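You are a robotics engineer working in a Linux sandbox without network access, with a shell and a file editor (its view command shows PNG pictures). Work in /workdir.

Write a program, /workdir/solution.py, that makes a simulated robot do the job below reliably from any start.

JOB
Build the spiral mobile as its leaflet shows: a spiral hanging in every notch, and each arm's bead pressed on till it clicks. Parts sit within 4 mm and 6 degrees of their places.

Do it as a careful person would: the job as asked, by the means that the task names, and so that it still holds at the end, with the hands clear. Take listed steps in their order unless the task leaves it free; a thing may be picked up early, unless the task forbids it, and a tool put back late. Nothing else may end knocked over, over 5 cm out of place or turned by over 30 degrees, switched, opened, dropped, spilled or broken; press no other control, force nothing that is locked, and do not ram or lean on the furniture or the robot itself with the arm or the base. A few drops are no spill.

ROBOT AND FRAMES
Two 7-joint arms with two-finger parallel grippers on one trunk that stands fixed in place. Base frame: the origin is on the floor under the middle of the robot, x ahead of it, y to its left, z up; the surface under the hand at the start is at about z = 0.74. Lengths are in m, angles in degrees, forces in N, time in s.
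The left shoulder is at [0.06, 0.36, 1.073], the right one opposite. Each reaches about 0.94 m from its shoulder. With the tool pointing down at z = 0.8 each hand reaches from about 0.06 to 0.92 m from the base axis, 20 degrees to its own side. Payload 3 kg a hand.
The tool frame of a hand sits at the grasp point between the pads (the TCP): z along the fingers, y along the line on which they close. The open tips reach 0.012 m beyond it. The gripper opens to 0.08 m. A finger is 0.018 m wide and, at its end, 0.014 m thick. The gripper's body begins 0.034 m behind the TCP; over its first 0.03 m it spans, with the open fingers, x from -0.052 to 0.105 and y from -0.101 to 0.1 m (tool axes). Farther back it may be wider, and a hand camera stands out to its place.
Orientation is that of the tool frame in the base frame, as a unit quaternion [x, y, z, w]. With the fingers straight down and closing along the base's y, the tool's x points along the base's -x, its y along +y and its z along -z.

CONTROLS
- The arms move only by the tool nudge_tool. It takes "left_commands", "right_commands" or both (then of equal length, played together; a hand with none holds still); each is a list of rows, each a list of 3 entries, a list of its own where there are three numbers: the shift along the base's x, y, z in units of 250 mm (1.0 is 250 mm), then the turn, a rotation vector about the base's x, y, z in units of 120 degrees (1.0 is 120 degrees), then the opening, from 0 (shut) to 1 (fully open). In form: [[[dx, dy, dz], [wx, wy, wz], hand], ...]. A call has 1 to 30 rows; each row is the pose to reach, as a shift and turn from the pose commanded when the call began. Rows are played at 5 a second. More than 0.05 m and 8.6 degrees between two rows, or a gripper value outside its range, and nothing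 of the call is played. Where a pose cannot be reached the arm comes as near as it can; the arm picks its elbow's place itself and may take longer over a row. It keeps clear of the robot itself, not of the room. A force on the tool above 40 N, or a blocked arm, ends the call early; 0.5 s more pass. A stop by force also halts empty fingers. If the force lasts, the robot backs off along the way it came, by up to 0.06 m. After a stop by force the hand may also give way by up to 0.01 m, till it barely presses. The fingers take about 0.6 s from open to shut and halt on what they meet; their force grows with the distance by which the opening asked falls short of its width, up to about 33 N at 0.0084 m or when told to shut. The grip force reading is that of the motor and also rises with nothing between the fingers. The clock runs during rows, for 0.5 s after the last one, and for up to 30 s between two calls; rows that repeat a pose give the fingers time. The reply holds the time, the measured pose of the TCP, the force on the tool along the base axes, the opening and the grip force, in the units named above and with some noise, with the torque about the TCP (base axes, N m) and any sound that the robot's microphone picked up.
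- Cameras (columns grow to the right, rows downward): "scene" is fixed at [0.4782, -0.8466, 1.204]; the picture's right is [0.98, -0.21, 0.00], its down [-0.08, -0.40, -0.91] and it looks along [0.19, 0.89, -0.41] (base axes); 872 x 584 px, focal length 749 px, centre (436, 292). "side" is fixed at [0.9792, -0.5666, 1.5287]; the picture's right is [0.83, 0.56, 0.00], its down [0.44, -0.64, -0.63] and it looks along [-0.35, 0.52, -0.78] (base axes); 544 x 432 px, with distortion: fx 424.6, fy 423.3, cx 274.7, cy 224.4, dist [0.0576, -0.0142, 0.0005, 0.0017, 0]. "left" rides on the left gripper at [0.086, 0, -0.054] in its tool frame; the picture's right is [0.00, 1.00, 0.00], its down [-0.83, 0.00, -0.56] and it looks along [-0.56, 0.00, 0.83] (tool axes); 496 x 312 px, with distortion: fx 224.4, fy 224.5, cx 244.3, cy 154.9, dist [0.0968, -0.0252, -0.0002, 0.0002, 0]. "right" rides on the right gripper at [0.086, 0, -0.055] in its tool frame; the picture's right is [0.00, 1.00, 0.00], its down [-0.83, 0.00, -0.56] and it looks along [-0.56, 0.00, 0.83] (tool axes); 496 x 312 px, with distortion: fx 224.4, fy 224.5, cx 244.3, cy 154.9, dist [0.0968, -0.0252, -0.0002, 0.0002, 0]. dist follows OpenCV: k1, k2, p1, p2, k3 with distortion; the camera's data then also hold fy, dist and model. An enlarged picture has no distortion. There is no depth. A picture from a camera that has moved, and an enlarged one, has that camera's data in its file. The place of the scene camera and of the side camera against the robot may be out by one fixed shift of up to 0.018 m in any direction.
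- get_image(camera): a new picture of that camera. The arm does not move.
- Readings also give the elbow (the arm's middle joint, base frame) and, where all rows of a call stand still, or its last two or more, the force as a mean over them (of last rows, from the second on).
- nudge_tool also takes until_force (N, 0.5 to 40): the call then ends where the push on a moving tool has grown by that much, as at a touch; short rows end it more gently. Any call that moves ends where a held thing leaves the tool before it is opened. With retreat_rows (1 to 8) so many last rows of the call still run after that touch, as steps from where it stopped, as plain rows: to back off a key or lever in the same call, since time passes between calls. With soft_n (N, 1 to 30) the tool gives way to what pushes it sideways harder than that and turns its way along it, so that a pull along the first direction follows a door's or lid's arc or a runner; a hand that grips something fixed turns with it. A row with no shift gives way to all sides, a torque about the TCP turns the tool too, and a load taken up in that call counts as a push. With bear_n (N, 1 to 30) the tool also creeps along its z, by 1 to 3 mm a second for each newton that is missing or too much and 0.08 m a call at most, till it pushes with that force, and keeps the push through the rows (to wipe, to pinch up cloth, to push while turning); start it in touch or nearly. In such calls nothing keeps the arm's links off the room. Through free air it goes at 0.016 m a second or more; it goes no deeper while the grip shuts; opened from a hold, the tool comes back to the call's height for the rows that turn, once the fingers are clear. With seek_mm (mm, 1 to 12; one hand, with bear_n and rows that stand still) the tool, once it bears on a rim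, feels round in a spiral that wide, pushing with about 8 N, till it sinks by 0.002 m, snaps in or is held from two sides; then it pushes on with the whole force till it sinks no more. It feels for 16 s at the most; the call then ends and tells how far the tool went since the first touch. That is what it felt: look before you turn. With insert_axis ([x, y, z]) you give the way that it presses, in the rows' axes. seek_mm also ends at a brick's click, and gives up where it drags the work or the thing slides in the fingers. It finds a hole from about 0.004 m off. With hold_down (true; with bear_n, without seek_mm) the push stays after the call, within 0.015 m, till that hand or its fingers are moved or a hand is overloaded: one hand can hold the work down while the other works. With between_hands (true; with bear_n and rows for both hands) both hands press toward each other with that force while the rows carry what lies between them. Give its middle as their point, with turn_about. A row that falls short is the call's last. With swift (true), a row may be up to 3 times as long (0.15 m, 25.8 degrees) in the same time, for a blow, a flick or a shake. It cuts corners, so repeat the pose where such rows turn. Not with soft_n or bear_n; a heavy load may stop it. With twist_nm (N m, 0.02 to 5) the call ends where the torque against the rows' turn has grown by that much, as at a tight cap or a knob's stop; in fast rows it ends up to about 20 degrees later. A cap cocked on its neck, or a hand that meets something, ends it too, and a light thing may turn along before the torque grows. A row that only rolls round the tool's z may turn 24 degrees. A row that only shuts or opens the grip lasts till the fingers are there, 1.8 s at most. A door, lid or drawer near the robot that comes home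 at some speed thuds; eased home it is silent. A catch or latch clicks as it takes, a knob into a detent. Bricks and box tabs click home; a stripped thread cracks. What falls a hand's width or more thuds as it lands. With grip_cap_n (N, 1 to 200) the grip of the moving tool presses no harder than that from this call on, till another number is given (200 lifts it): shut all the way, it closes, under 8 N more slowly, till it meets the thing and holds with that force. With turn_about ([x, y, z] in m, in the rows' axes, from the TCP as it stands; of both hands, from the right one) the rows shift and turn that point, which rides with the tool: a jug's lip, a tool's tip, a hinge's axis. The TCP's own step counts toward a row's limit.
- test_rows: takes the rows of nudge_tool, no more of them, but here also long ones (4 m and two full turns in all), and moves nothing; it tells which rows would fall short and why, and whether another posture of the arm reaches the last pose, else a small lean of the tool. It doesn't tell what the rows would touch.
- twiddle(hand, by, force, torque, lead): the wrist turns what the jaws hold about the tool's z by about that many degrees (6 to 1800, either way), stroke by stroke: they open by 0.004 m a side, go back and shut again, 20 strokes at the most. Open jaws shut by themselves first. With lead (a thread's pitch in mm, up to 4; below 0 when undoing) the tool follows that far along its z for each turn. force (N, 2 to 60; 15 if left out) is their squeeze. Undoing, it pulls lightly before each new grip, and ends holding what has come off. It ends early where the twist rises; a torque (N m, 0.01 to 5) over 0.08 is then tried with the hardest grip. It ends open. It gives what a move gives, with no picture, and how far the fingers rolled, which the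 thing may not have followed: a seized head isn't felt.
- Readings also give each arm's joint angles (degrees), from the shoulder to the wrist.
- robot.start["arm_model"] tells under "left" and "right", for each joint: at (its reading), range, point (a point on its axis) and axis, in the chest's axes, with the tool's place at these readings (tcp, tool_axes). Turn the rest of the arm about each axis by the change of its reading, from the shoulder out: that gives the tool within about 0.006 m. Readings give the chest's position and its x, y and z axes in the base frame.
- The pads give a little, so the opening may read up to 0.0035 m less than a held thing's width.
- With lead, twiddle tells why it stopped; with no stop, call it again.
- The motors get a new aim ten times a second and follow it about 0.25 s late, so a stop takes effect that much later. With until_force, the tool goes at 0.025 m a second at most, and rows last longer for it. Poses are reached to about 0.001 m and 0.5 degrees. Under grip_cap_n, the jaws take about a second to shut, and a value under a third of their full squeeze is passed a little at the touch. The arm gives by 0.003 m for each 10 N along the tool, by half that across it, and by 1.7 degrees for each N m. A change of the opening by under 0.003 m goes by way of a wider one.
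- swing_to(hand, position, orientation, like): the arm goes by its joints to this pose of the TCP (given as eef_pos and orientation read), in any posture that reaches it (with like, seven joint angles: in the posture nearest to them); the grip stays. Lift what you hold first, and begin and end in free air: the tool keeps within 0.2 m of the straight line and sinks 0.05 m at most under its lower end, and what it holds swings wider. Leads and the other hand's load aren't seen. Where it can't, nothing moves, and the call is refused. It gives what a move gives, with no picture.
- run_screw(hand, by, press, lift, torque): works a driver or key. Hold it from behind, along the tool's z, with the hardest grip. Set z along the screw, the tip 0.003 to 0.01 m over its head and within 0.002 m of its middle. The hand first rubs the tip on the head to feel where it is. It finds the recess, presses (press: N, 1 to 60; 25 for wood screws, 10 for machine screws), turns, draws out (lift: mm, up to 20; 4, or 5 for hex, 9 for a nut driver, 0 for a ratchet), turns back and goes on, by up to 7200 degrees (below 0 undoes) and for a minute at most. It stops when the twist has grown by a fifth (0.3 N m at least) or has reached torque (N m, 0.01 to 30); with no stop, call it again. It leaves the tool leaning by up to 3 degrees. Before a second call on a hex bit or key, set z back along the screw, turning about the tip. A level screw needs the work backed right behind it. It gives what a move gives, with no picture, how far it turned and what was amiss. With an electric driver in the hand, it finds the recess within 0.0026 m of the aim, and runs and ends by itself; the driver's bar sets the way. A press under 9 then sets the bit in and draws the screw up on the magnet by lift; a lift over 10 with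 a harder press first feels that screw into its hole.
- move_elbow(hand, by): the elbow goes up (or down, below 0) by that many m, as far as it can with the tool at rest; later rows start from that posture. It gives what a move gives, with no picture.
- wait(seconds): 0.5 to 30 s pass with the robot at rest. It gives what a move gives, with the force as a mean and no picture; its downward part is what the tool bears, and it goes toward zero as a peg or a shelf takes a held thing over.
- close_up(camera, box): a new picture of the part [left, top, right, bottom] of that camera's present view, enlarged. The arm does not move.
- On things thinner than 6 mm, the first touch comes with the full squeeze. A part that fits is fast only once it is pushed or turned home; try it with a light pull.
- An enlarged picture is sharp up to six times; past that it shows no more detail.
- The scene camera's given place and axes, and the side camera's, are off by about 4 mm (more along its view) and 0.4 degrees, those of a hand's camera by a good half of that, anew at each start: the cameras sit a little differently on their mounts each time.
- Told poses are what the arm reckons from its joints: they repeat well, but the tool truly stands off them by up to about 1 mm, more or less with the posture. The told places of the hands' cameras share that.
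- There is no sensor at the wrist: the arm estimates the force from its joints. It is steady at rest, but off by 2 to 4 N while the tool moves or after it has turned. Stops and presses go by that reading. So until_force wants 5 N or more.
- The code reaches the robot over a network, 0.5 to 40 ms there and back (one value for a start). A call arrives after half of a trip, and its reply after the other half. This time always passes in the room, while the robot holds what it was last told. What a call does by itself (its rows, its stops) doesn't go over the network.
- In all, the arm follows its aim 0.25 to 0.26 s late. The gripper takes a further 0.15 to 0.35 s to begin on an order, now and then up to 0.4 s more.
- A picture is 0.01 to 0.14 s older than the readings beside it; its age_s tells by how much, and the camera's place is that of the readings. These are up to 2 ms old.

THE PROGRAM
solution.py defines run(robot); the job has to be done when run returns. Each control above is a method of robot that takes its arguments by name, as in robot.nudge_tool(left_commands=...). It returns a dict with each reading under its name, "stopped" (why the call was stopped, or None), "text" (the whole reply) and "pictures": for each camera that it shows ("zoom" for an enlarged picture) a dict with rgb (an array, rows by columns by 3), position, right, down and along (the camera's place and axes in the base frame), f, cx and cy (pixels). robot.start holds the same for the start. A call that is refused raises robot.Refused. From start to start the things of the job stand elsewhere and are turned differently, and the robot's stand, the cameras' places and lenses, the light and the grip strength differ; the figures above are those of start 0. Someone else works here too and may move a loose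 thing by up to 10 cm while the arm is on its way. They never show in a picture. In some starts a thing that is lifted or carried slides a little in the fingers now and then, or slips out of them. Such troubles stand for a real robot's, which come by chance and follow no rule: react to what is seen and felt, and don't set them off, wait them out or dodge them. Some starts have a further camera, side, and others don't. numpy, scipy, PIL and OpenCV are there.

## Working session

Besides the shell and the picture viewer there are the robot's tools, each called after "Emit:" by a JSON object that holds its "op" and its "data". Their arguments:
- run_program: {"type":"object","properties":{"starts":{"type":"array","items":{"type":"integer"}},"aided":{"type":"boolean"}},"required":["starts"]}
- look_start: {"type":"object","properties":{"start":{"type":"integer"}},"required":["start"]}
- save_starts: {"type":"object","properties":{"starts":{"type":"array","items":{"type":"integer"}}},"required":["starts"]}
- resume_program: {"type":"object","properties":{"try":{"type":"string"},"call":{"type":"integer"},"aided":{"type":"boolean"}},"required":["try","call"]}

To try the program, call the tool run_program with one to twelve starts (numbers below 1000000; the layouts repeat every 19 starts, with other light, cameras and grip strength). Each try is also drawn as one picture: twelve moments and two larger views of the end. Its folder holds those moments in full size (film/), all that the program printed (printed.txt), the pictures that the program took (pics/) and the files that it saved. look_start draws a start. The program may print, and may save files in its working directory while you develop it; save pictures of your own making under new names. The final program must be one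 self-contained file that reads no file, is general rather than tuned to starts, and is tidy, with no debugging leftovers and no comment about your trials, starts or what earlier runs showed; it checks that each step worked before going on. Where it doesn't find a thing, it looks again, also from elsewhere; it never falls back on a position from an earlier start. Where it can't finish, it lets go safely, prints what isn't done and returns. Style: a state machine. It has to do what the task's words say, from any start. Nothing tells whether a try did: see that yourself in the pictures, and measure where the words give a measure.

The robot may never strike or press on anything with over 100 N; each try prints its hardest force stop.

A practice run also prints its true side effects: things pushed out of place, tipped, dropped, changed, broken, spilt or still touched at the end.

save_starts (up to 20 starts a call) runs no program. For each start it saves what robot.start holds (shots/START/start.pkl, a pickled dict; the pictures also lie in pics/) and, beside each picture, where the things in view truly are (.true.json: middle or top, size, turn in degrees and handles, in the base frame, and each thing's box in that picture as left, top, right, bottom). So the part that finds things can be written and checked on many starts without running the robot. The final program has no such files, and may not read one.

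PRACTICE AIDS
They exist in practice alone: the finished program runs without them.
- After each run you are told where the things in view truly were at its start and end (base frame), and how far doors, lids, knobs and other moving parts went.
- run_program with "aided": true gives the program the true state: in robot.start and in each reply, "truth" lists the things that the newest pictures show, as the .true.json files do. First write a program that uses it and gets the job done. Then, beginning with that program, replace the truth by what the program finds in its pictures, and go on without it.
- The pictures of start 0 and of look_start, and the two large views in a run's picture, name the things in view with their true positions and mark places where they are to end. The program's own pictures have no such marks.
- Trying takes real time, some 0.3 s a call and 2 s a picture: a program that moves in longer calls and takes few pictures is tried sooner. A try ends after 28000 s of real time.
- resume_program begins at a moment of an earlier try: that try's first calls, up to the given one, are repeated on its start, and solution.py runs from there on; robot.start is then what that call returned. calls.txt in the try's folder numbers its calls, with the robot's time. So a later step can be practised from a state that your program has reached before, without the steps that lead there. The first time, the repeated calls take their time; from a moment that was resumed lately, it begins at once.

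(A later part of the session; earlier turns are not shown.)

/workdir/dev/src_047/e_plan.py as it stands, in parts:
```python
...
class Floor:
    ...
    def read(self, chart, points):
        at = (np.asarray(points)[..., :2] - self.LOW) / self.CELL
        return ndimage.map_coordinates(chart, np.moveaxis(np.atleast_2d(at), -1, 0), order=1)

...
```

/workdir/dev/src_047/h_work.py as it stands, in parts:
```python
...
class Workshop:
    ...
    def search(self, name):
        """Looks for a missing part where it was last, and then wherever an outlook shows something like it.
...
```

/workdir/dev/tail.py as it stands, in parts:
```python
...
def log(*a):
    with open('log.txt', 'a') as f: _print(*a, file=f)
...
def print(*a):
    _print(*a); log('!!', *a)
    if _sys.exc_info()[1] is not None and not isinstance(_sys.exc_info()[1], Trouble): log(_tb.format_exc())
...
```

View /workdir/runs/047_start96/film.png

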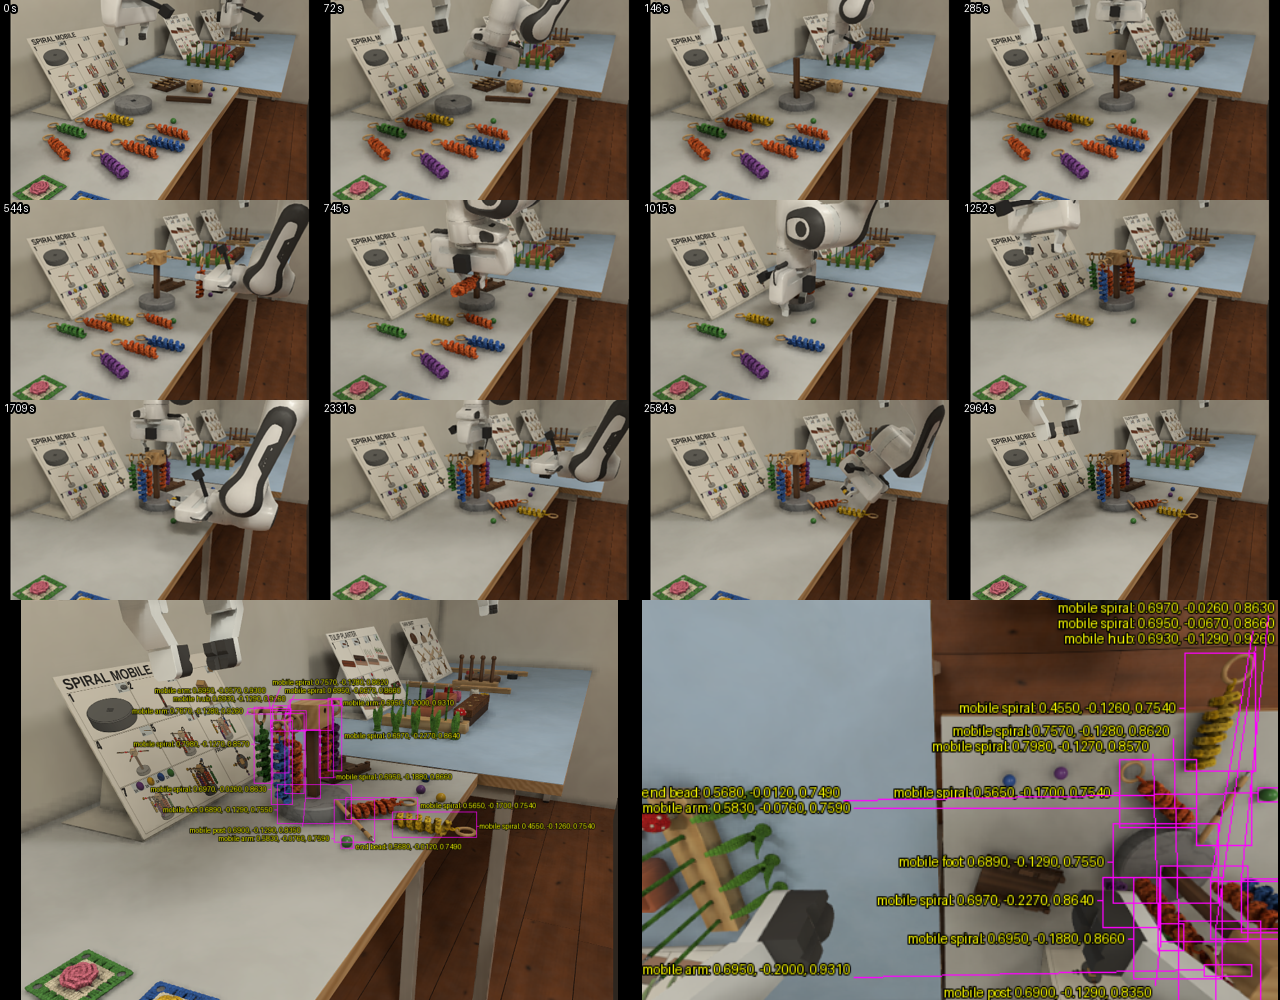

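```bash
cd /workdir && L=runs/047_start96/log.txt; sed -n '1068,1500p' $L | grep -n "^==\|^!!\|fit \|EXAM\|press" | grep -v "grip<take\|grip_hub<holding_hub<press_bead\|grip<release\|step<release" | cut -c1-150 | head -90
```

```text
4:   EXAM 136 yellow bead views=3: [ 0.503 -0.289  0.751] yaw=-48 askew=150
5:== press_bead [2] real=1163
6:== roll ['yellow bead'] real=1163
7:== relay ['yellow bead'] real=1163
8:== take ['right', 'yellow bead', False] real=1163
11:   fit 137 close_in<take<relay<free sup=0.98 p=[ 0.5049 -0.2902  0.7515] yaw=-48.0 d=[ 1.8 -0.6 -0. ] r=[0. 0. 0.] 
28:== search ['yellow bead'] real=1184
38:   EXAM 138 yellow bead views=3: [ 0.513 -0.274  0.75 ] yaw=-60 askew=130
39:== press_bead [2] real=1196
40:== roll ['yellow bead'] real=1196
41:== relay ['yellow bead'] real=1196
42:== take ['right', 'yellow bead', False] real=1197
45:   fit 139 close_in<take<relay<free sup=0.98 p=[ 0.5142 -0.2748  0.7512] yaw=-60.0 d=[ 2.  -0.1  0. ] r=[0. 0. 0.] 
61:== search ['yellow bead'] real=1216
72:   EXAM 140 yellow bead views=3: [ 0.488 -0.278  0.748] yaw=-180 askew=0
73:== press_bead [2] real=1228
74:== take ['left', 'yellow bead', True] real=1228
81:   fit 141 close_in<take<fetch<press_bead sup=0.97 p=[ 0.4884 -0.2777  0.7476] yaw=-180.0 d=[-0.1 -0.4  0. ] r=[0. 0. 0.] 
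88:== turn_to [0] real=1240
100:   fit 142 fit_hub<view_hub<grip_hub<turn_to sup=0.96 p=[ 0.6935 -0.1278  0.9263] yaw=-2.5 d=[4.7 0.9 0.3] r=[-0.3  2.7 -2.3] 
106:[1108] t=1667 nudge r step<turn_to<holding_hub<press_bead p=[0.6888, -0.1282, 0.9524] F=[2.3, 0.6, -0.2] o=0.0557 q=[18, 28, 2, 98, -1, 54, -74]  
107:[1109] t=1668 nudge r step<turn_to<holding_hub<press_bead p=[0.6882, -0.1285, 0.9523] F=[0.5, 0.4, 0.1] o=0.0557 q=[19, 28, 2, 98, 0, 54, -70]  
111:   fit 143 fit_hub<view_hub<turn_to<holding_hub sup=0.95 p=[ 0.691  -0.128   0.9263] yaw=-0.5 d=[2.2 0.7 0.3] r=[-0.2  1.9 -1.2] 
113:   fit 144 fit_hub<view_hub<grip_hub<holding_hub sup=0.83 p=[ 0.6908 -0.1276  0.9263] yaw=-0.5 d=[-0.2  0.4  0.1] r=[ 0.3 -0.2 -0. ] 
122:   fit 145 view_arm<come_to_arm<press_bead sup=0.20 p=[ 0.5549 -0.1221  0.9253] yaw=-1.8 d=[-3.1  5.4 -3.2] r=[-0.  -1.7 -1.3] 
126:   trouble in press_bead an arm isn't where it should be
127:!! Trouble with the beads: an arm isn't where it should be.
128:== press_bead [2] real=1303
129:== turn_to [0] real=1303
134:   fit 146 fit_hub<view_hub<grip_hub<turn_to sup=0.92 p=[ 0.6931 -0.1279  0.9262] yaw=-1.1 d=[4.3 0.8 0.2] r=[-0.4  2.8 -0.5] 
140:[1139] t=1707 nudge r step<turn_to<holding_hub<press_bead p=[0.689, -0.1288, 0.9524] F=[1.1, 1.4, -0.3] o=0.0557 q=[19, 28, 1, 98, -1, 54, -74]  
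141:[1140] t=1708 nudge r step<turn_to<holding_hub<press_bead p=[0.6888, -0.1291, 0.9525] F=[1.5, 0.8, -0.5] o=0.0557 q=[20, 28, 1, 97, -1, 55, -70]  
145:   fit 147 fit_hub<view_hub<turn_to<holding_hub sup=0.97 p=[ 0.6912 -0.1282  0.9262] yaw=-0.2 d=[2.5 0.5 0.2] r=[-0.5  2.3 -1. ] 
147:   fit 148 fit_hub<view_hub<grip_hub<holding_hub sup=0.88 p=[ 0.6914 -0.1278  0.9263] yaw=-0.1 d=[0.1 0.4 0.1] r=[ 0.3 -0.3  0.1] 
156:   fit 149 view_arm<come_to_arm<press_bead sup=0.22 p=[ 0.5539 -0.1212  0.9284] yaw=-2.9 d=[-4.   7.1 -0.2] r=[-0.  -0.1 -2.7] 
160:   trouble in press_bead an arm isn't where it should be
161:!! Trouble with the beads: an arm isn't where it should be.
162:== press_bead [2] real=1348
163:== turn_to [0] real=1348
168:   fit 150 fit_hub<view_hub<grip_hub<turn_to sup=0.93 p=[ 0.6928 -0.128   0.9262] yaw=-0.6 d=[4.  0.6 0.2] r=[-0.4  2.7 -0.5] 
174:[1170] t=1746 nudge r step<turn_to<holding_hub<press_bead p=[0.6892, -0.1288, 0.9528] F=[0.8, 0.7, -0.1] o=0.0557 q=[20, 28, 0, 98, 0, 54, -75]  
175:[1171] t=1747 nudge r step<turn_to<holding_hub<press_bead p=[0.6892, -0.1289, 0.9527] F=[1.3, 0.2, -0.1] o=0.0557 q=[20, 28, 0, 97, 0, 55, -71]  
179:   fit 151 fit_hub<view_hub<turn_to<holding_hub sup=0.97 p=[ 0.6925 -0.1282  0.9261] yaw=-0.3 d=[3.8 0.4 0.1] r=[-0.3  2.8 -1. ] 
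181:   fit 152 fit_hub<view_hub<grip_hub<holding_hub sup=0.89 p=[ 0.6925 -0.1275  0.9263] yaw=-0.3 d=[-0.1  0.8  0.2] r=[ 0.2 -0.3 -0. ] 
190:   fit 153 view_arm<come_to_arm<press_bead sup=0.18 p=[ 0.5544 -0.1225  0.9256] yaw=-1.7 d=[-3.6  5.4 -3. ] r=[-0.  -1.8 -1.4] 
194:   trouble in press_bead an arm isn't where it should be
195:!! Trouble with the beads: an arm isn't where it should be.
196:== let_go [] real=1395
197:== put_back ['left'] real=1395
215:== search ['yellow bead'] real=1419
223:   EXAM 154 yellow bead views=3: [ 0.48  -0.28   0.747] yaw=-180 askew=0
224:== press_bead [2] real=1430
225:== take ['left', 'yellow bead', True] real=1430
232:   fit 155 close_in<take<fetch<press_bead sup=0.94 p=[ 0.4796 -0.2808  0.7474] yaw=-180.0 d=[0.5 0.4 0. ] r=[0. 0. 0.] 
239:== turn_to [0] real=1442
251:   fit 156 fit_hub<view_hub<grip_hub<turn_to sup=0.93 p=[ 0.6926 -0.1282  0.9261] yaw=-0.3 d=[3.8 0.4 0.1] r=[-0.3  2.7  0. ] 
257:[1250] t=1870 nudge r step<turn_to<holding_hub<press_bead p=[0.6894, -0.128, 0.9528] F=[1.1, -0.7, 0.8] o=0.0557 q=[18, 28, 2, 98, -1, 54, -74]  
258:[1251] t=1871 nudge r step<turn_to<holding_hub<press_bead p=[0.6889, -0.1279, 0.9526] F=[0.6, -1.5, 0.3] o=0.0557 q=[19, 28, 2, 98, -1, 54, -70]  
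262:   fit 157 fit_hub<view_hub<turn_to<holding_hub sup=0.91 p=[ 0.6926 -0.1284  0.9262] yaw=-0.3 d=[3.8 0.2 0.2] r=[-0.3  2.8 -1.1] 
264:   fit 158 fit_hub<view_hub<grip_hub<holding_hub sup=0.88 p=[ 0.6931 -0.1277  0.9264] yaw=-0.6 d=[0.5 0.6 0.2] r=[ 0.3 -0.4 -0.3] 
273:   fit 159 view_arm<come_to_arm<press_bead sup=0.19 p=[ 0.5545 -0.1224  0.9256] yaw=-1.9 d=[-3.5  4.9 -3. ] r=[-0.  -1.6 -1.4] 
277:   trouble in press_bead an arm isn't where it should be
278:!! Trouble with the beads: an arm isn't where it should be.
279:== press_bead [2] real=1497
280:== turn_to [0] real=1497
285:   fit 160 fit_hub<view_hub<grip_hub<turn_to sup=0.91 p=[ 0.6927 -0.1285  0.9261] yaw=-0.3 d=[3.9 0.2 0.1] r=[-0.2  2.7  0.3] 
291:[1281] t=1911 nudge r step<turn_to<holding_hub<press_bead p=[0.6896, -0.1284, 0.9525] F=[2.0, 0.6, -0.7] o=0.0557 q=[18, 28, 2, 97, -1, 54, -75]  
292:[1282] t=1912 nudge r step<turn_to<holding_hub<press_bead p=[0.6895, -0.1285, 0.9525] F=[0.7, -0.2, -0.3] o=0.0557 q=[19, 28, 2, 97, -1, 55, -71] 
296:   fit 161 fit_hub<view_hub<turn_to<holding_hub sup=0.96 p=[ 0.6915 -0.1283  0.9261] yaw=0.1 d=[2.7 0.3 0.1] r=[-0.3  2.5 -1.1] 
298:   fit 162 fit_hub<view_hub<grip_hub<holding_hub sup=0.87 p=[ 0.6914 -0.1276  0.9262] yaw=0.2 d=[-0.   0.7  0.1] r=[ 0.3 -0.4  0.1] 
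307:   fit 163 view_arm<come_to_arm<press_bead sup=0.18 p=[ 0.5547 -0.1241  0.9266] yaw=-1.5 d=[-3.3  4.9 -2. ] r=[-0.  -1.2 -1.7] 
311:   trouble in press_bead an arm isn't where it should be
312:!! Trouble with the beads: an arm isn't where it should be.
313:== press_bead [2] real=1542
314:== turn_to [0] real=1542
319:   fit 164 fit_hub<view_hub<grip_hub<turn_to sup=0.92 p=[ 0.6925 -0.1282  0.9261] yaw=-0.2 d=[3.8 0.5 0.1] r=[-0.5  2.8 -0.4] 
325:[1312] t=1951 nudge r step<turn_to<holding_hub<press_bead p=[0.6891, -0.1287, 0.952] F=[1.8, 2.8, -0.6] o=0.0557 q=[19, 28, 1, 98, -1, 54, -74]  
326:[1313] t=1952 nudge r step<turn_to<holding_hub<press_bead p=[0.6888, -0.1286, 0.952] F=[0.4, 0.5, -0.3] o=0.0557 q=[20, 28, 0, 97, -1, 55, -71]  
330:   fit 165 fit_hub<view_hub<turn_to<holding_hub sup=0.97 p=[ 0.6924 -0.1283  0.9261] yaw=-0.1 d=[3.7 0.3 0.1] r=[-0.4  2.7 -1.3] 
332:   fit 166 fit_hub<view_hub<grip_hub<holding_hub sup=0.86 p=[ 0.6924 -0.128   0.9263] yaw=-0.0 d=[0.  0.3 0.2] r=[ 0.4 -0.3  0. ] 
341:   fit 167 view_arm<come_to_arm<press_bead sup=0.16 p=[ 0.5547 -0.1262  0.9294] yaw=0.1 d=[-3.2  2.4  0.8] r=[0.  0.3 0.2] 
345:   trouble in press_bead an arm isn't where it should be
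346:!! Trouble with the beads: an arm isn't where it should be.
347:== let_go [] real=1590
348:== put_back ['left'] real=1590
365:== search ['yellow bead'] real=1612
373:   EXAM 168 yellow bead views=3: [ 0.479 -0.283  0.748] yaw=-180 askew=0
374:== press_bead [2] real=1622
375:== take ['left', 'yellow bead', True] real=1622
382:   fit 169 close_in<take<fetch<press_bead sup=0.99 p=[ 0.479  -0.2822  0.7477] yaw=-180.0 d=[-0.4 -0.5  0. ] r=[0. 0. 0.] 
```

```bash
cd /workdir && cat dev/fits.py | head -30; python3 dev/fits.py 047_start96 129 131 132 133
```

```text
import sys,glob,cv2,numpy as np
run=glob.glob(f'/workdir/runs/{sys.argv[1]}*')[0]; ims=[]
for n in sys.argv[2:]:
    im=cv2.imread(f'{run}/f{int(n):03d}.jpg'); ims+=[im[:,i:i+496] for i in range(0,im.shape[1],496)]
while len(ims)%3: ims.append(ims[0]*0)
cv2.imwrite('/tmp/m.png',np.vstack([np.hstack(ims[i:i+3]) for i in range(0,len(ims),3)]))
```

```bash
cd /workdir && python3 dev/fits.py 047_start96 129 131 132 133 142 145 && python3 -c "
import cv2;print(cv2.imread('/tmp/m.png').shape)"
```

```text
(936, 1488, 3)
```

View /tmp/m.png

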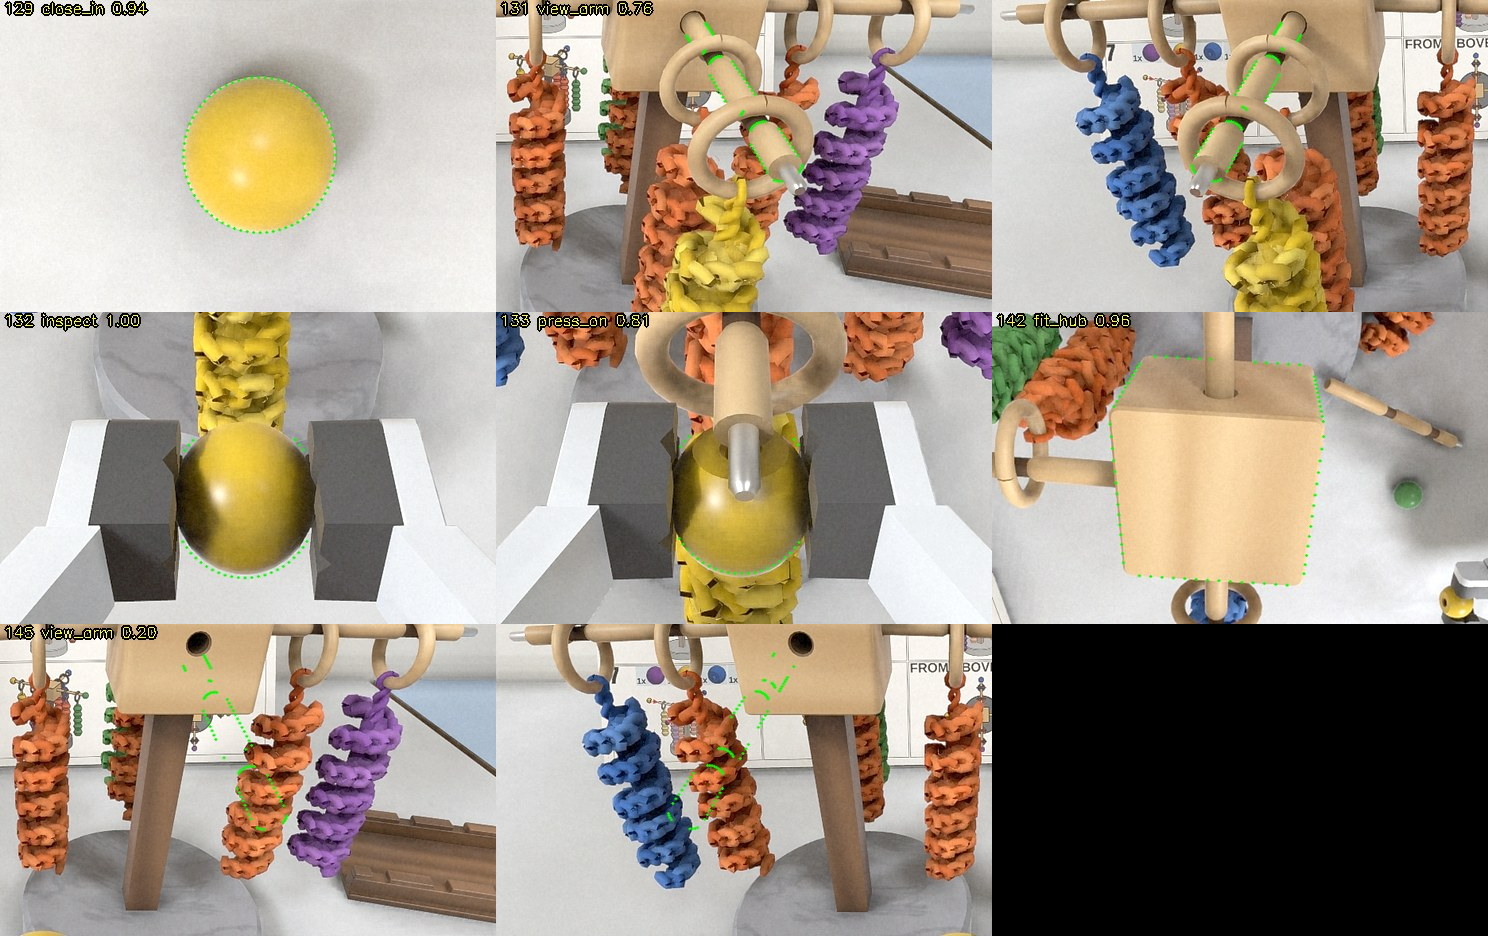

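```bash
cd /workdir && python3 - <<'E'
import glob,re
for run in ('039','042','043','047'):
    for d in sorted(glob.glob(f'runs/{run}_start*')):
        L=open(d+'/log.txt').read().split('\n'); out=[]
        for i,l in enumerate(L):
            if 'inspect<come_to_arm<press_bead' in l and ' fit ' in l:
                dd=re.search(r'd=\[([^\]]*)\]',l).group(1).split()
                nxt=L[i+1:i+22]; k=next((j for j,x in enumerate(nxt) if x.startswith('==') or 'true_arm' in x),len(nxt)); nxt=nxt[:k]
                n=sum('step<press<press_on' in x for x in nxt)
                miss=any('put_back' in x for x in L[i+1:i+16] if x.startswith('=='))
                out.append(f"{float(dd[2]):+.1f}{'*'*(n-1)}{'M' if miss else ''}")
        print(d[5:], ' '.join(out))
E
grep -n "BORE_DEPTH *=\|PIN_LEN *=\|BEAD_R *=" src/*.py; grep -n "def fit_bead" -A22 src/*.py | cut -d- -f3- | head -40; grep -n "def inspect" -A24 src/h_work.py
```

```text
039_start60 +0.2** -0.1** -0.3** +0.2*
039_start62 -0.2* -0.1** -0.4** +0.3**
039_start63 +0.1** -0.9* +0.1* +0.3***
039_start64 -0.9** +0.2* -0.7** +0.3**
039_start66 +0.6* -0.2** -0.3** -0.5**
039_start68 -0.0** +0.1* -0.3** -0.3**
042_start69 -0.1** -0.3** -0.4** -0.7**
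042_start70 
042_start71 +0.6** +0.2** -0.1*** -0.3**
042_start72 -0.1** -0.3** -0.0** -0.0*
042_start73 -0.0** -0.2** +0.0** +0.1**
042_start74 -0.2 -0.1* -0.3** -1.3**
042_start75 -0.8*** +0.2** -0.8** +0.0**
042_start77 +0.9** +0.4** +0.4** +0.5**
042_start80 +0.3** +0.2** +0.1** +0.6**
042_start83 -0.1** +0.1** +0.1*** -0.2**
043_start79 -0.2* -0.2* +0.3** -0.8**
043_start81 +0.6** +0.8** -0.2** +1.0*
043_start82 +0.1** -0.3** -0.0** +0.4**
043_start84 +3.2** -0.8** -0.9** -1.3**
043_start85 -0.2** +0.0* +0.3** +1.2*
043_start86 -0.6** -1.3* -1.0** -0.6**
043_start87 -0.0** -0.1** +0.5**
043_start88 -0.7** -0.4** -0.1** -0.1**
043_start89 
043_start90 -0.3* -0.6* -0.3** -0.9**
043_start91 +0.4** -0.2**
043_start92 
047_start100 -0.0* +0.1* +0.2** +0.1**
047_start101 -1.1** -0.8** -0.7** -0.9***
047_start102 -1.2** -0.9** -0.1** -0.8**
047_start103 -0.3** +0.1** -0.4** +0.6**
047_start104 -0.4** +1.4** +0.6** +0.0***
047_start93 -0.3** -0.4** -0.1* -0.7**
047_start94 -0.6** -0.2** -0.6** -0.4*
047_start95 -1.1** -0.1** -0.2** +0.0**
047_start96 -2.9M
047_start97 -0.7** -0.3** -0.6** +1.6**
047_start98 +0.2** +0.6 +1.1** +0.5** +0.2**
047_start99 +0.2***M -0.3** -0.7** -0.2** -0.5**
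src/a_head.py:30:HUB_DEPTH, BORE_UP, BORE_R, BORE_DEPTH = 0.020, 0.008, 0.0048, 0.018
src/c_shapes.py:91:def fit_bead(bead, shift, views, pivot=None):
    """The like of fit_pose for a bead, whose shaded rim makes it seem larger or smaller from camera to camera."""
    pivot = pivot or bead.pose

    def outline(x, view):
        return placed(lambda eye: bead_outline(eye, bead.colour, BEAD_R + x[6]), bead.pose, pivot)(x[:6], view)
    x, support = fit(outline, [*shift, 0, 0, 0, 0.0003], views)
    return bead.pose.shifted(pivot.R @ x[:3]), support


def leaflet_outline(eye):
    """The lines of the leaflet's printed grid."""
    rows = [line_edge(Y * y + CARD_UP * 0.012, Y * y + CARD_UP * 0.19, Y, DARK, 20)
            for y in (-0.201, -0.067, 0.067, 0.201)]
    rows += [line_edge(CARD_UP * up - Y * 0.2, CARD_UP * up + Y * 0.2, CARD_UP, DARK, 30)
             for up in (0.011, 0.098, 0.186)]
    return np.vstack(rows)


285:    def inspect(self, hand):
286-        """Measures how the held part sits in the fingers; one that has slid too far is put back, to be taken anew."""
287-        load = hand.load
288-        view = hand.look(extent(load), 0.012)
289-        pose, support = load.fitted(*HELD_PLAY[load.kind], [view], hand.pose)
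290-        if support < 0.7:
291-            slid, slid_support = load.fitted(*SLID_PLAY[load.kind == "bead"], [view], hand.pose)
292-            if slid_support > support + 0.1:
293-                pose, support = slid, slid_support
294-        if support > 0.45:
295-            hand.held = load.at(hand.pose.inverse() * pose)
296-        if support <= 0.45 or not sits_firmly(hand.held):
297-            self.put_back(hand)
298-            raise Trouble(f"the {load.name} didn't sit right in the fingers")
299-
300-    def user_of(self, thing):
301-        return self.left if thing.kind in ("spiral", "bead") else self.right
302-
303-    def usable(self, thing, accept=anyhow):
304-        """Whether the hand that builds a part in will be able to take it where it lies, when its turn comes."""
305-        hand = self.user_of(thing)
306-        if norm((thing.middle - hand.chain.shoulder)[:2]) > 0.8:
307-            return False
308-        thing = thing if lies_well(thing) else thing.at(flat(thing.pose.p, thing.pose.yaw))
309-        grasp = self.grasp_for(hand, thing, True, accept, self.mobile.when_due(thing.kind, self.site, 0))
```

```bash
cd /workdir && L=runs/047_start99/log.txt; n=$(grep -n "trouble in press_bead" $L | head -1 | cut -d: -f1); sed -n "$((n-42)),$((n-12))p" $L | grep "press\|fit" | sed 's/ q=.*//' | cut -c1-150; echo; n=$(grep -n "trouble in set_post" $L | head -1 | cut -d: -f1); sed -n "$((n-14)),$((n+40))p" $L | grep "lower_home\|fit\|trouble\|seek" | sed 's/ q=.*//' | cut -c1-170; grep -n "    def press" -A14 src/f_hand.py; grep -n "    def seek" -A10 src/f_hand.py
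```

```text
   fit 124 fit_hub<view_hub<grip_hub<holding_hub sup=0.91 p=[0.6754 0.0141 0.9261] yaw=0.9 d=[0.8 1.2 0.2] r=[ 0.1 -0.1  0. ] 
[860] t=1288 nudge r grip<grip_hub<holding_hub<press_bead p=[0.675, 0.0131, 1.0315] F=[2.2, 2.4, -1.7] o=0.0699
[863] t=1292 nudge r grip<grip_hub<holding_hub<press_bead p=[0.6754, 0.0141, 0.952] F=[-1.0, 0.4, -1.0] o=0.0554
[864] t=1293 nudge r step<grip_hub<holding_hub<press_bead p=[0.6748, 0.0131, 0.9521] F=[0.1, -0.5, -0.2] o=0.0554
   fit 125 view_arm<come_to_arm<press_bead sup=0.76 p=[0.5432 0.0093 0.93  ] yaw=1.4 d=[-0.5 -1.4  1.3] r=[-0.   0.1  0.5] 
[870] t=1300 nudge l step<go<come_to_arm<press_bead p=[0.4784, 0.0097, 0.919] F=[1.5, -0.9, -0.6] o=0.0177
   fit 126 inspect<come_to_arm<press_bead sup=0.83 p=[0.4848 0.0098 0.9192] yaw=-178.9 d=[-0.1 -0.   0.2] r=[0. 0. 0.] 
[872] t=1301 nudge l step<go<press_bead p=[0.5088, 0.0082, 0.9285] F=[-0.1, 0.7, -0.7] o=0.0177
[873] t=1302 nudge l step<go<press_bead p=[0.5272, 0.0088, 0.9301] F=[1.1, 0.3, -0.3] o=0.0177
[874] t=1305 nudge l step<press<press_on<press_bead p=[0.5368, 0.0067, 0.9277] F=[-25.4, -1.0, -0.8] o=0.0177
[875] t=1307 nudge l step<press<press_on<press_bead p=[0.5331, 0.0062, 0.9264] F=[-10.3, 0.8, -0.2] o=0.0177
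[876] t=1308 nudge l step<press<press_on<press_bead p=[0.5312, 0.0059, 0.9256] F=[-4.3, 0.2, 0.4] o=0.0177
[877] t=1309 nudge l step<press<press_on<press_bead p=[0.5298, 0.0059, 0.9254] F=[-2.7, 0.3, 0.1] o=0.0177
   fit 127 press_on<press_bead sup=0.65 p=[0.5371 0.0062 0.9259] yaw=-175.8 d=[ 0.  -0.2  1. ] r=[0. 0. 0.] 
[879] t=1311 nudge l step<go<leaving<press_bead p=[0.4801, 0.0078, 0.9279] F=[-1.0, -0.7, 0.2] o=0.0177
[880] t=1312 nudge r grip<release_hub<holding_hub<press_bead p=[0.6748, 0.013, 0.9521] F=[1.4, -0.8, 0.6] o=0.0684
[881] t=1314 nudge r step<release_hub<holding_hub<press_bead p=[0.6748, 0.0131, 1.0324] F=[1.6, -0.3, -0.5] o=0.0684
[882] t=1315 nudge r grip<release_hub<holding_hub<press_bead p=[0.6747, 0.0132, 1.0324] F=[1.3, -0.7, -0.5] o=0.08

   fit 4 inspect<set_post sup=0.58 p=[0.6962 0.0614 0.8966] yaw=68.0 d=[-2.1 -0.  -0.6] r=[ 0.1 -0.9 -0.1] 
   fit 5 inspect<set_post sup=0.53 p=[0.6957 0.0601 0.9044] yaw=67.8 d=[-8.3 -0.  -5.5] r=[ 0.1 -8.2  0. ] 
[63] t=91 nudge r step<go<lower_home<set_post p=[0.6929, 0.0551, 0.8711] F=[1.5, 3.1, -2.0] o=0.0174
[64] t=95 nudge r step<lower_home<set_post p=[0.6929, 0.055, 0.8191] F=[-0.8, 1.4, -1.1] o=0.0174
   trouble in set_post the post doesn't go home
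   fit 6 inspect<set_post sup=0.47 p=[0.696  0.0611 0.8953] yaw=68.1 d=[-0.5  0.  -0.3] r=[ 0.1 -0.3 -0.2] 
   fit 7 inspect<set_post sup=0.50 p=[0.6965 0.0624 0.9034] yaw=67.9 d=[-8.2 -0.  -3. ] r=[ 0.2 -8.5  0.2] 
[69] t=100 nudge r step<go<lower_home<set_post p=[0.692, 0.0549, 0.8711] F=[-0.1, 1.1, -0.7] o=0.0174
[70] t=104 nudge r step<lower_home<set_post p=[0.6926, 0.0552, 0.8189] F=[0.0, 0.3, -0.5] o=0.0174
   trouble in set_post the post doesn't go home
   fit 8 inspect<set_post sup=0.50 p=[0.6954 0.0612 0.8966] yaw=68.2 d=[-1.3  0.1 -0.9] r=[ 0.1 -1.  -0.1] 
   fit 9 inspect<set_post sup=0.58 p=[0.6963 0.0631 0.8949] yaw=68.3 d=[-0.9 -0.   1.7] r=[ 0.2 -2.3 -0.6] 
[75] t=108 nudge r step<go<lower_home<set_post p=[0.6933, 0.0551, 0.8693] F=[-0.2, 0.0, 0.8] o=0.0174
[76] t=112 nudge r step<lower_home<set_post p=[0.6928, 0.0551, 0.8172] F=[1.0, 0.8, -0.8] o=0.0174
   trouble in set_post the post doesn't go home
159:    def press(self, goal):
160-        """Makes for a place that lies beyond what the work allows, and then eases off till it barely presses."""
161-        aim, shift = goal, goal - self.commanded
162-        for _ in range(4):
163-            if self.step(shift, pace=0.0015, touch=30)["stopped"]:
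164-                break
165-            shift = self.pose.p - aim
166-            if norm(shift) < 0.0012:
167-                break
168-            aim = self.pose.p
169-
170-    def stroke(self, tool, shift):
171-        """Sets the shut fingertips on what lies just under this pose, and draws them along."""
172-        self.grip(0, 10)
173-        self.go(tool.shifted(Z * 0.005))
196:    def seek(self, direction, force, width):
197-        """Feels round for a hole that the held part just missed."""
198-        return self.play([STILL] * 5, bear_n=force, seek_mm=width, insert_axis=direction.tolist())
199-
200-    def wiggle(self, axis, width):
201-        """Circles ever wider about a level axis, and comes back."""
202-        radii = np.linspace(0.4, 1, 25)[:, None] * width
203-        path = circle(np.zeros(3), Z, np.cross(Z, axis), radii, np.arange(25) * 40)[0]
204-        self.play([(shift, np.zeros(3)) for shift in [*path, np.zeros(3)]])
205-
206-    def clearance(self, q, obstacles):
```

```bash
cd /workdir && python3 dev/fits.py 047_start99 3 4 5 8 9 127; L=runs/047_start99/log.txt; sed -n '1,140p' $L | grep -n "set_post\|view_socket" | sed 's/ q=.*//' | cut -c1-150 | sed -n '1,14p;32,60p'
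```

```text
55:== set_post [None] real=53
56:[45] t=62 nudge r grip<view_socket<set_post p=[0.5801, -0.2197, 0.8645] F=[0.9, -0.1, 0.3] o=0.08
58:   fit 2 view_socket<set_post sup=1.00 p=[0.6953 0.0615 0.7705] yaw=-21.9 d=[0.6 0.  0.5] r=[  0.    0.  -15.2] 
62:   fit 3 close_in<take<fetch<set_post sup=1.00 p=[ 0.6895 -0.0928  0.749 ] yaw=0.0 d=[0.  0.2 0.1] r=[0. 0. 0.] 
63:[52] t=72 nudge r grip<take<fetch<set_post p=[0.6888, -0.0948, 0.8657] F=[-0.6, -3.4, 1.4] o=0.04
66:[55] t=78 nudge r grip<take<fetch<set_post p=[0.6897, -0.0927, 0.7555] F=[-0.9, -1.3, -1.4] o=0.0174
68:[57] t=81 nudge r step<travel<travel<set_post p=[0.6895, -0.0926, 0.8858] F=[1.1, -0.8, -1.3] o=0.0174
73:   fit 4 inspect<set_post sup=0.58 p=[0.6962 0.0614 0.8966] yaw=68.0 d=[-2.1 -0.  -0.6] r=[ 0.1 -0.9 -0.1] 
74:   fit 5 inspect<set_post sup=0.53 p=[0.6957 0.0601 0.9044] yaw=67.8 d=[-8.3 -0.  -5.5] r=[ 0.1 -8.2  0. ] 
75:[63] t=91 nudge r step<go<lower_home<set_post p=[0.6929, 0.0551, 0.8711] F=[1.5, 3.1, -2.0] o=0.0174
76:[64] t=95 nudge r step<lower_home<set_post p=[0.6929, 0.055, 0.8191] F=[-0.8, 1.4, -1.1] o=0.0174
77:[65] t=97 nudge r step<set_post p=[0.6925, 0.0553, 0.8699] F=[-0.8, 2.4, -0.9] o=0.0174
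78:   trouble in set_post the post doesn't go home
80:== set_post [None] real=83
127:   fit 12 close_in<take<fetch<set_post sup=0.91 p=[ 0.7372 -0.0967  0.7475] yaw=175.2 d=[ 0.   0.3 -0.1] r=[ 0.1 -0.  -0. ] 
128:[105] t=169 nudge r grip<take<fetch<set_post p=[0.7377, -0.0961, 0.8655] F=[0.7, 5.3, -3.6] o=0.0397
131:[108] t=174 nudge r grip<take<fetch<set_post p=[0.7373, -0.0967, 0.7555] F=[0.2, -1.2, 1.1] o=0.0174
133:[110] t=178 nudge r step<travel<travel<set_post p=[0.7375, -0.0969, 0.885] F=[-0.7, 0.7, -0.5] o=0.0174
139:   fit 13 inspect<set_post sup=0.94 p=[0.6947 0.0602 0.8944] yaw=68.0 d=[ 0.4  0.  -1. ] r=[ 0.1  0.6 -0.2] 
140:[117] t=188 nudge r step<go<lower_home<set_post p=[0.6929, 0.0544, 0.8726] F=[-1.2, 0.2, 3.9] o=0.0174
```

View /tmp/m.png

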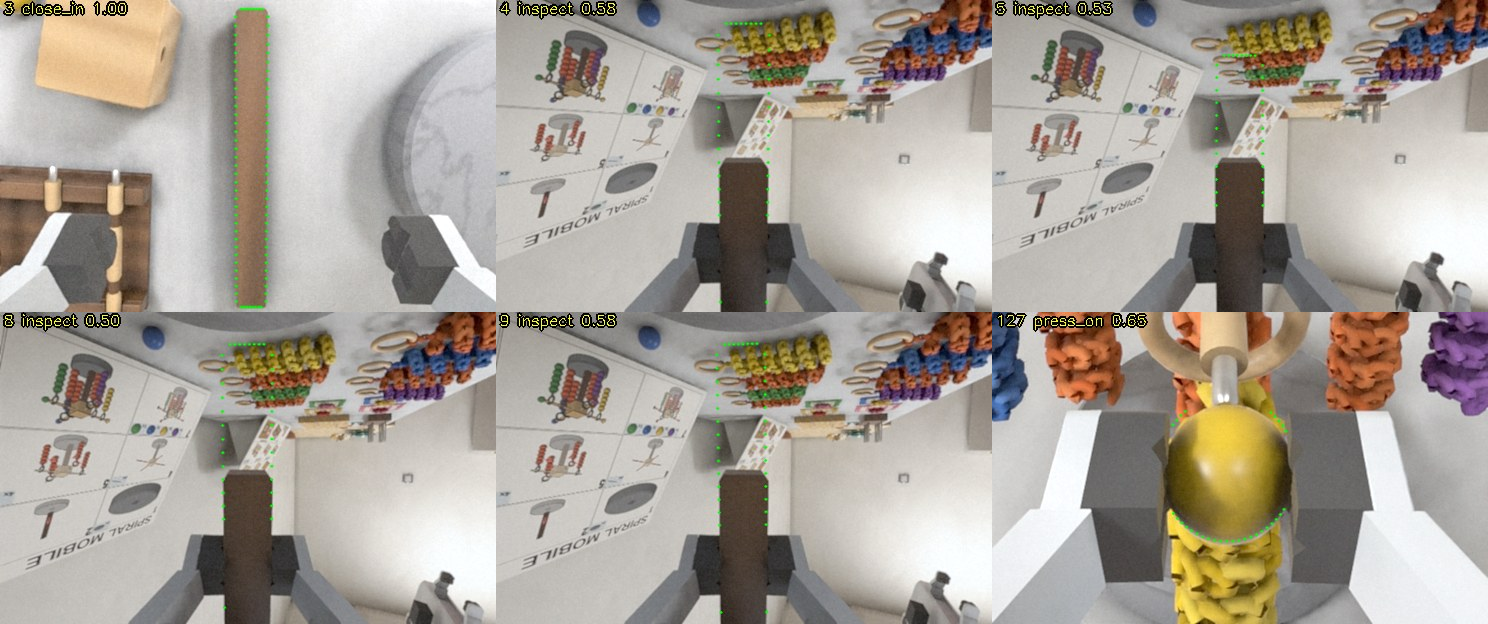

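```bash
cd /workdir && python3 - <<'E'
import glob,re,collections
S=collections.defaultdict(list)
for run in ('038','039','042','043','047'):
    for d in sorted(glob.glob(f'runs/{run}_start*')):
        L=open(d+'/log.txt').read().split('\n')
        for i,l in enumerate(L):
            m=re.search(r'fit (\d+) (inspect<\S*) sup=([\d.]+)',l)
            if m and not ('inspect<' in L[i-1] and ' fit ' in L[i-1]):
                s=float(m.group(3)); m2=re.search(r'fit (\d+) (inspect<\S*) sup=([\d.]+)',L[i+1])
                S[m.group(2).split('<')[1] if 'come_to' not in m.group(2) else m.group(2).split('<')[2]].append((s,float(m2.group(3)) if m2 else None,d[-3:],m.group(1)))
for k,v in S.items():
    v.sort(key=lambda x:x[0]); print(k,len(v),'median',v[len(v)//2][0],[x for x in v if x[0]<0.8][:22])
E
sed -n 275,284p src/h_work.py; grep -n "    def lay_over" -A14 src/f_hand.py
```

```text
set_post 50 median 0.95 [(0.47, 0.5, 't99', '6'), (0.5, 0.58, 't99', '8'), (0.58, 0.53, 't99', '4'), (0.69, 0.84, 't64', '7'), (0.76, None, 't71', '16')]
set_hub 44 median 0.95 [(0.62, 0.73, 't87', '8'), (0.66, 0.63, 't85', '16'), (0.72, None, 't78', '13'), (0.72, None, 't68', '11'), (0.72, None, '104', '10'), (0.76, None, 't66', '14'), (0.76, None, 't71', '19'), (0.79, None, 't92', '11')]
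fit_arm 176 median 0.69 [(0.16, 0.23, 't76', '31'), (0.16, 0.33, 't85', '29'), (0.19, 0.49, 't85', '23'), (0.24, 0.22, 't76', '26'), (0.56, 0.58, 't72', '37'), (0.57, 0.62, 't82', '25'), (0.57, 0.57, 't90', '35'), (0.59, 0.56, 't76', '36'), (0.59, 0.59, 't68', '15'), (0.59, 0.62, 't72', '49'), (0.59, 0.59, 't87', '54'), (0.6, 0.61, 't76', '48'), (0.6, 0.61, 't68', '39'), (0.6, 0.62, 't81', '42'), (0.6, 0.63, '100', '24'), (0.61, 0.59, 't76', '14'), (0.61, 0.6, 't68', '27'), (0.61, 0.63, 't82', '37'), (0.61, 0.61, 't82', '49'), (0.61, 0.63, 't90', '11'), (0.62, 0.64, 't63', '13'), (0.62, 0.64, 't81', '12')]
hang 611 median 0.88 [(0.14, 0.13, 't68', '102'), (0.14, 0.15, '104', '72'), (0.15, 0.19, 't92', '60'), (0.16, 0.24, 't68', '92'), (0.16, 0.19, 't74', '94'), (0.18, 0.26, 't68', '87'), (0.18, 0.21, 't68', '97'), (0.19, 0.32, 't75', '112'), (0.2, 0.22, 't99', '72'), (0.21, 0.23, 't68', '82'), (0.22, 0.2, 't68', '77'), (0.25, 0.14, 't81', '77'), (0.26, 0.14, '104', '121'), (0.26, 0.18, 't98', '86'), (0.3, 0.2, 't85', '122'), (0.71, None, 't75', '131'), (0.71, None, 't99', '114'), (0.73, None, 't65', '85'), (0.74, None, 't85', '139'), (0.76, None, 't78', '103'), (0.76, None, 't88', '115'), (0.76, None, 't89', '90')]
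press_bead 160 median 0.94 [(0.74, None, 't62', '114'), (0.74, None, 't85', '205'), (0.75, None, '104', '162'), (0.76, None, 't60', '105'), (0.78, None, '102', '139')]
                hand.step(Z * 0.001)
            held = as_held(thing, hand.pose)
            for force in SQUEEZE.get(thing.kind, (200,)):
                hand.grip(0, force)
            least, most = GRIPPED[thing.kind]
            if not least < hand.read("opening") < most:
                self.blocked = self.blocked[-8:] + [grasp.tool]
                raise Trouble(f"the fingers missed the {thing.name}")
            hand.held, hand.taken_from = held, thing.at(hand.pose * held.pose)

182:    def lay_over(self, tool):
183-        """Lays down a long part whose far end has swung low and touches: by an arc about that end, in a loose grip."""
184-        end = max((body_of([self.held.at(tool * self.held.pose)])[:, :3] - tool.p) * [1, 1, 0], key=norm)
185-        height = self.pose.p[2] - tool.p[2]
186-        length = max(norm(end) + 0.012, height)
187-        angles = np.linspace(np.degrees(np.arcsin(height / length)), 0, 25)
188-        arc = circle(tool.p + unit(end) * length, -unit(end), Z, length, angles)[0]
189-        self.step(Z * 0.012)
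190-        self.go(Pose(arc[0] + Z * 0.012, tool.R))
191-        self.go(Pose(arc[0], tool.R), pace=0.003)
192-        self.play([STILL] * 3, grip_cap_n=3)
193-        self.play([(place - self.commanded, np.zeros(3)) for place in arc], until_force=15)
194-        self.play([STILL], grip_cap_n=20)
195-
196-    def seek(self, direction, force, width):
```

```bash
cd /workdir && grep -n "class Mobile" -A62 src/e_plan.py | cut -d- -f2- | head -90; cat dev/resume.py
```

```text
174:class Mobile:
    """What is built so far. Arm k sticks out of the hub's face at the hub's yaw + 90 k degrees."""

    def __init__(self, foot):
        self.foot, self.post, self.hub = foot, None, None
        self.arms, self.spirals, self.beads = set(), set(), set()

    def turned(self, yaw):
        """How it would stand, upright, with the hub at this yaw."""
        mobile = Mobile(flat(self.foot.p, yaw))
        mobile.post = mobile.seat_of_post()
        mobile.hub = mobile.seat_of_hub()
        mobile.arms, mobile.spirals, mobile.beads = self.arms, self.spirals, self.beads
        return mobile

    def when_due(self, kind, place, yaw):
        """How it will stand at that place when it is the turn of a part of this kind."""
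        mobile = Mobile(flat(place)).turned(yaw)
        if kind in ("spiral", "bead"):
            mobile.arms, mobile.spirals = set(range(4)), set(product(range(4), NOTCH))
        if kind == "hub":
            mobile.hub = None
        return self if kind == "post" else mobile

    def stand(self, post):
        """Takes in where the post was seen; the foot is under it."""
        self.post, self.foot = post, flat([*post(Z * (SOCKET_DEPTH - POST[2]) / 2)[:2], self.foot.p[2]], post.yaw)

    def settle(self, hub):
        """Takes in where the hub was seen; the post leans to it."""
        self.hub = hub
        self.post = Pose(self.seat_of_post().p + (hub.p - self.foot.p) * [0.5, 0.5, 0], hub.R)

    def seat_of_post(self):
        return self.foot * Pose(Z * (POST[2] / 2 - SOCKET_DEPTH))

    def seat_of_hub(self):
        return self.post * Pose(Z * (POST[2] / 2 - HUB_DEPTH + HUB[2] / 2))

    def seat_of_arm(self, k, droop=0.0):
        bottom = Pose(X * (HUB[0] / 2 - BORE_DEPTH) + Z * BORE_UP, turn(Y * droop))
        return self.hub * flat((0, 0, 0), 90 * k) * bottom * flat(X * ARM_LEN, 180)

    def arm(self, k):
        return self.seat_of_arm(k, 2.5)

    def parts(self):
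        stand = {"foot": self.foot, "post": self.post, "hub": self.hub}
        parts = [Thing(kind, pose) for kind, pose in stand.items() if pose]
        parts += [Thing("arm", self.arm(k)) for k in self.arms]
        parts += [Thing("spiral", hanging(self.arm(k), NOTCH[notch]), COLOURS[k] if notch == "outer" else "orange")
                  for k, notch in self.spirals]
        return parts + [Thing("bead", bead_seat(self.arm(k)), COLOURS[k]) for k in self.beads]


def hanging(arm, along, drop=RING_R - RING_TUBE - NOTCH_R):
    """The pose of a spiral whose ring is around the arm, so far from its tip and so far under its axis."""
    inward = heading(arm.yaw)
    return Pose(arm(X * along) - Z * drop, np.c_[Z, np.cross(-inward, Z), -inward])


def bead_seat(arm):
    return arm * Pose(X * (PIN_LEN - BEAD_LIES), np.c_[Z, Y, -X])
# resume.py RUN_startS 'python setting m (mobile), w (world)'  -> experiment tail on stdout
import sys,pickle,base64,zlib,numpy as np
w=pickle.load(open(f'/workdir/runs/{sys.argv[1]}/world.pkl','rb'))
L=lambda a:np.round(a,5).tolist()
S=pickle.load(open(f"/workdir/shots/{int(sys.argv[1].split('start')[1])%19}/start.pkl",'rb'))
import json
print(f'''
import base64, zlib
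_init0 = Link.__init__
def _init(self, robot):
    _init0(self, robot); s = self.reading = dict(robot.start)
    s["pictures"] = {{h: robot.get_image(camera=h)["pictures"][h] for h in HANDS}}
    s.setdefault("arm_model", {json.loads(json.dumps(S['arm_model'],default=lambda a:np.asarray(a).tolist()))!r})
Link.__init__ = _init
def _survey(self, _):
    w = self.world
    for hand in self.hands: hand.aim = float(hand.read("opening"))
    w.things = [Thing(k, Pose(p, R), c, m) for k, p, R, c, m in {[(k,L(p),L(R),c,float(m)) for k,p,R,c,m in w['things']]}]
    w.feet = [Thing("foot", Pose({L(w['foot'][0])}, {L(w['foot'][1])}))]
    w.leaflet = Thing("leaflet", Pose({L(w['leaflet'][0])}, {L(w['leaflet'][1])}), None, 9)
    w.floor.bare = np.frombuffer(zlib.decompress(base64.b64decode({base64.b64encode(zlib.compress(w['bare'].tobytes()))!r})), bool).copy()
    self.plan(); m = w.mobile
    {sys.argv[2]}
    if m.post: w.things = [t for t in w.things if t.kind in ("spiral", "bead")]
    for hand in self.hands:
        hand.grip(OPEN); self.visit(hand, OUTLOOKS[0]); hand.white = hand.white * table_colour(hand.look()) / 128; hand.calibrate(); self.park(hand)
    if m.post:
        w.things = []
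        for hand in self.hands:
            for o in OUTLOOKS[:2] + OUTLOOKS[4:6] + OUTLOOKS[3:4]:
                self.visit(hand, o); self.observe(hand)
            self.park(hand)
        w.things = [t for t in w.things if t.kind in ("spiral", "bead")]
Builder.survey = _survey; _wrap(Builder, 'survey')
''')
```

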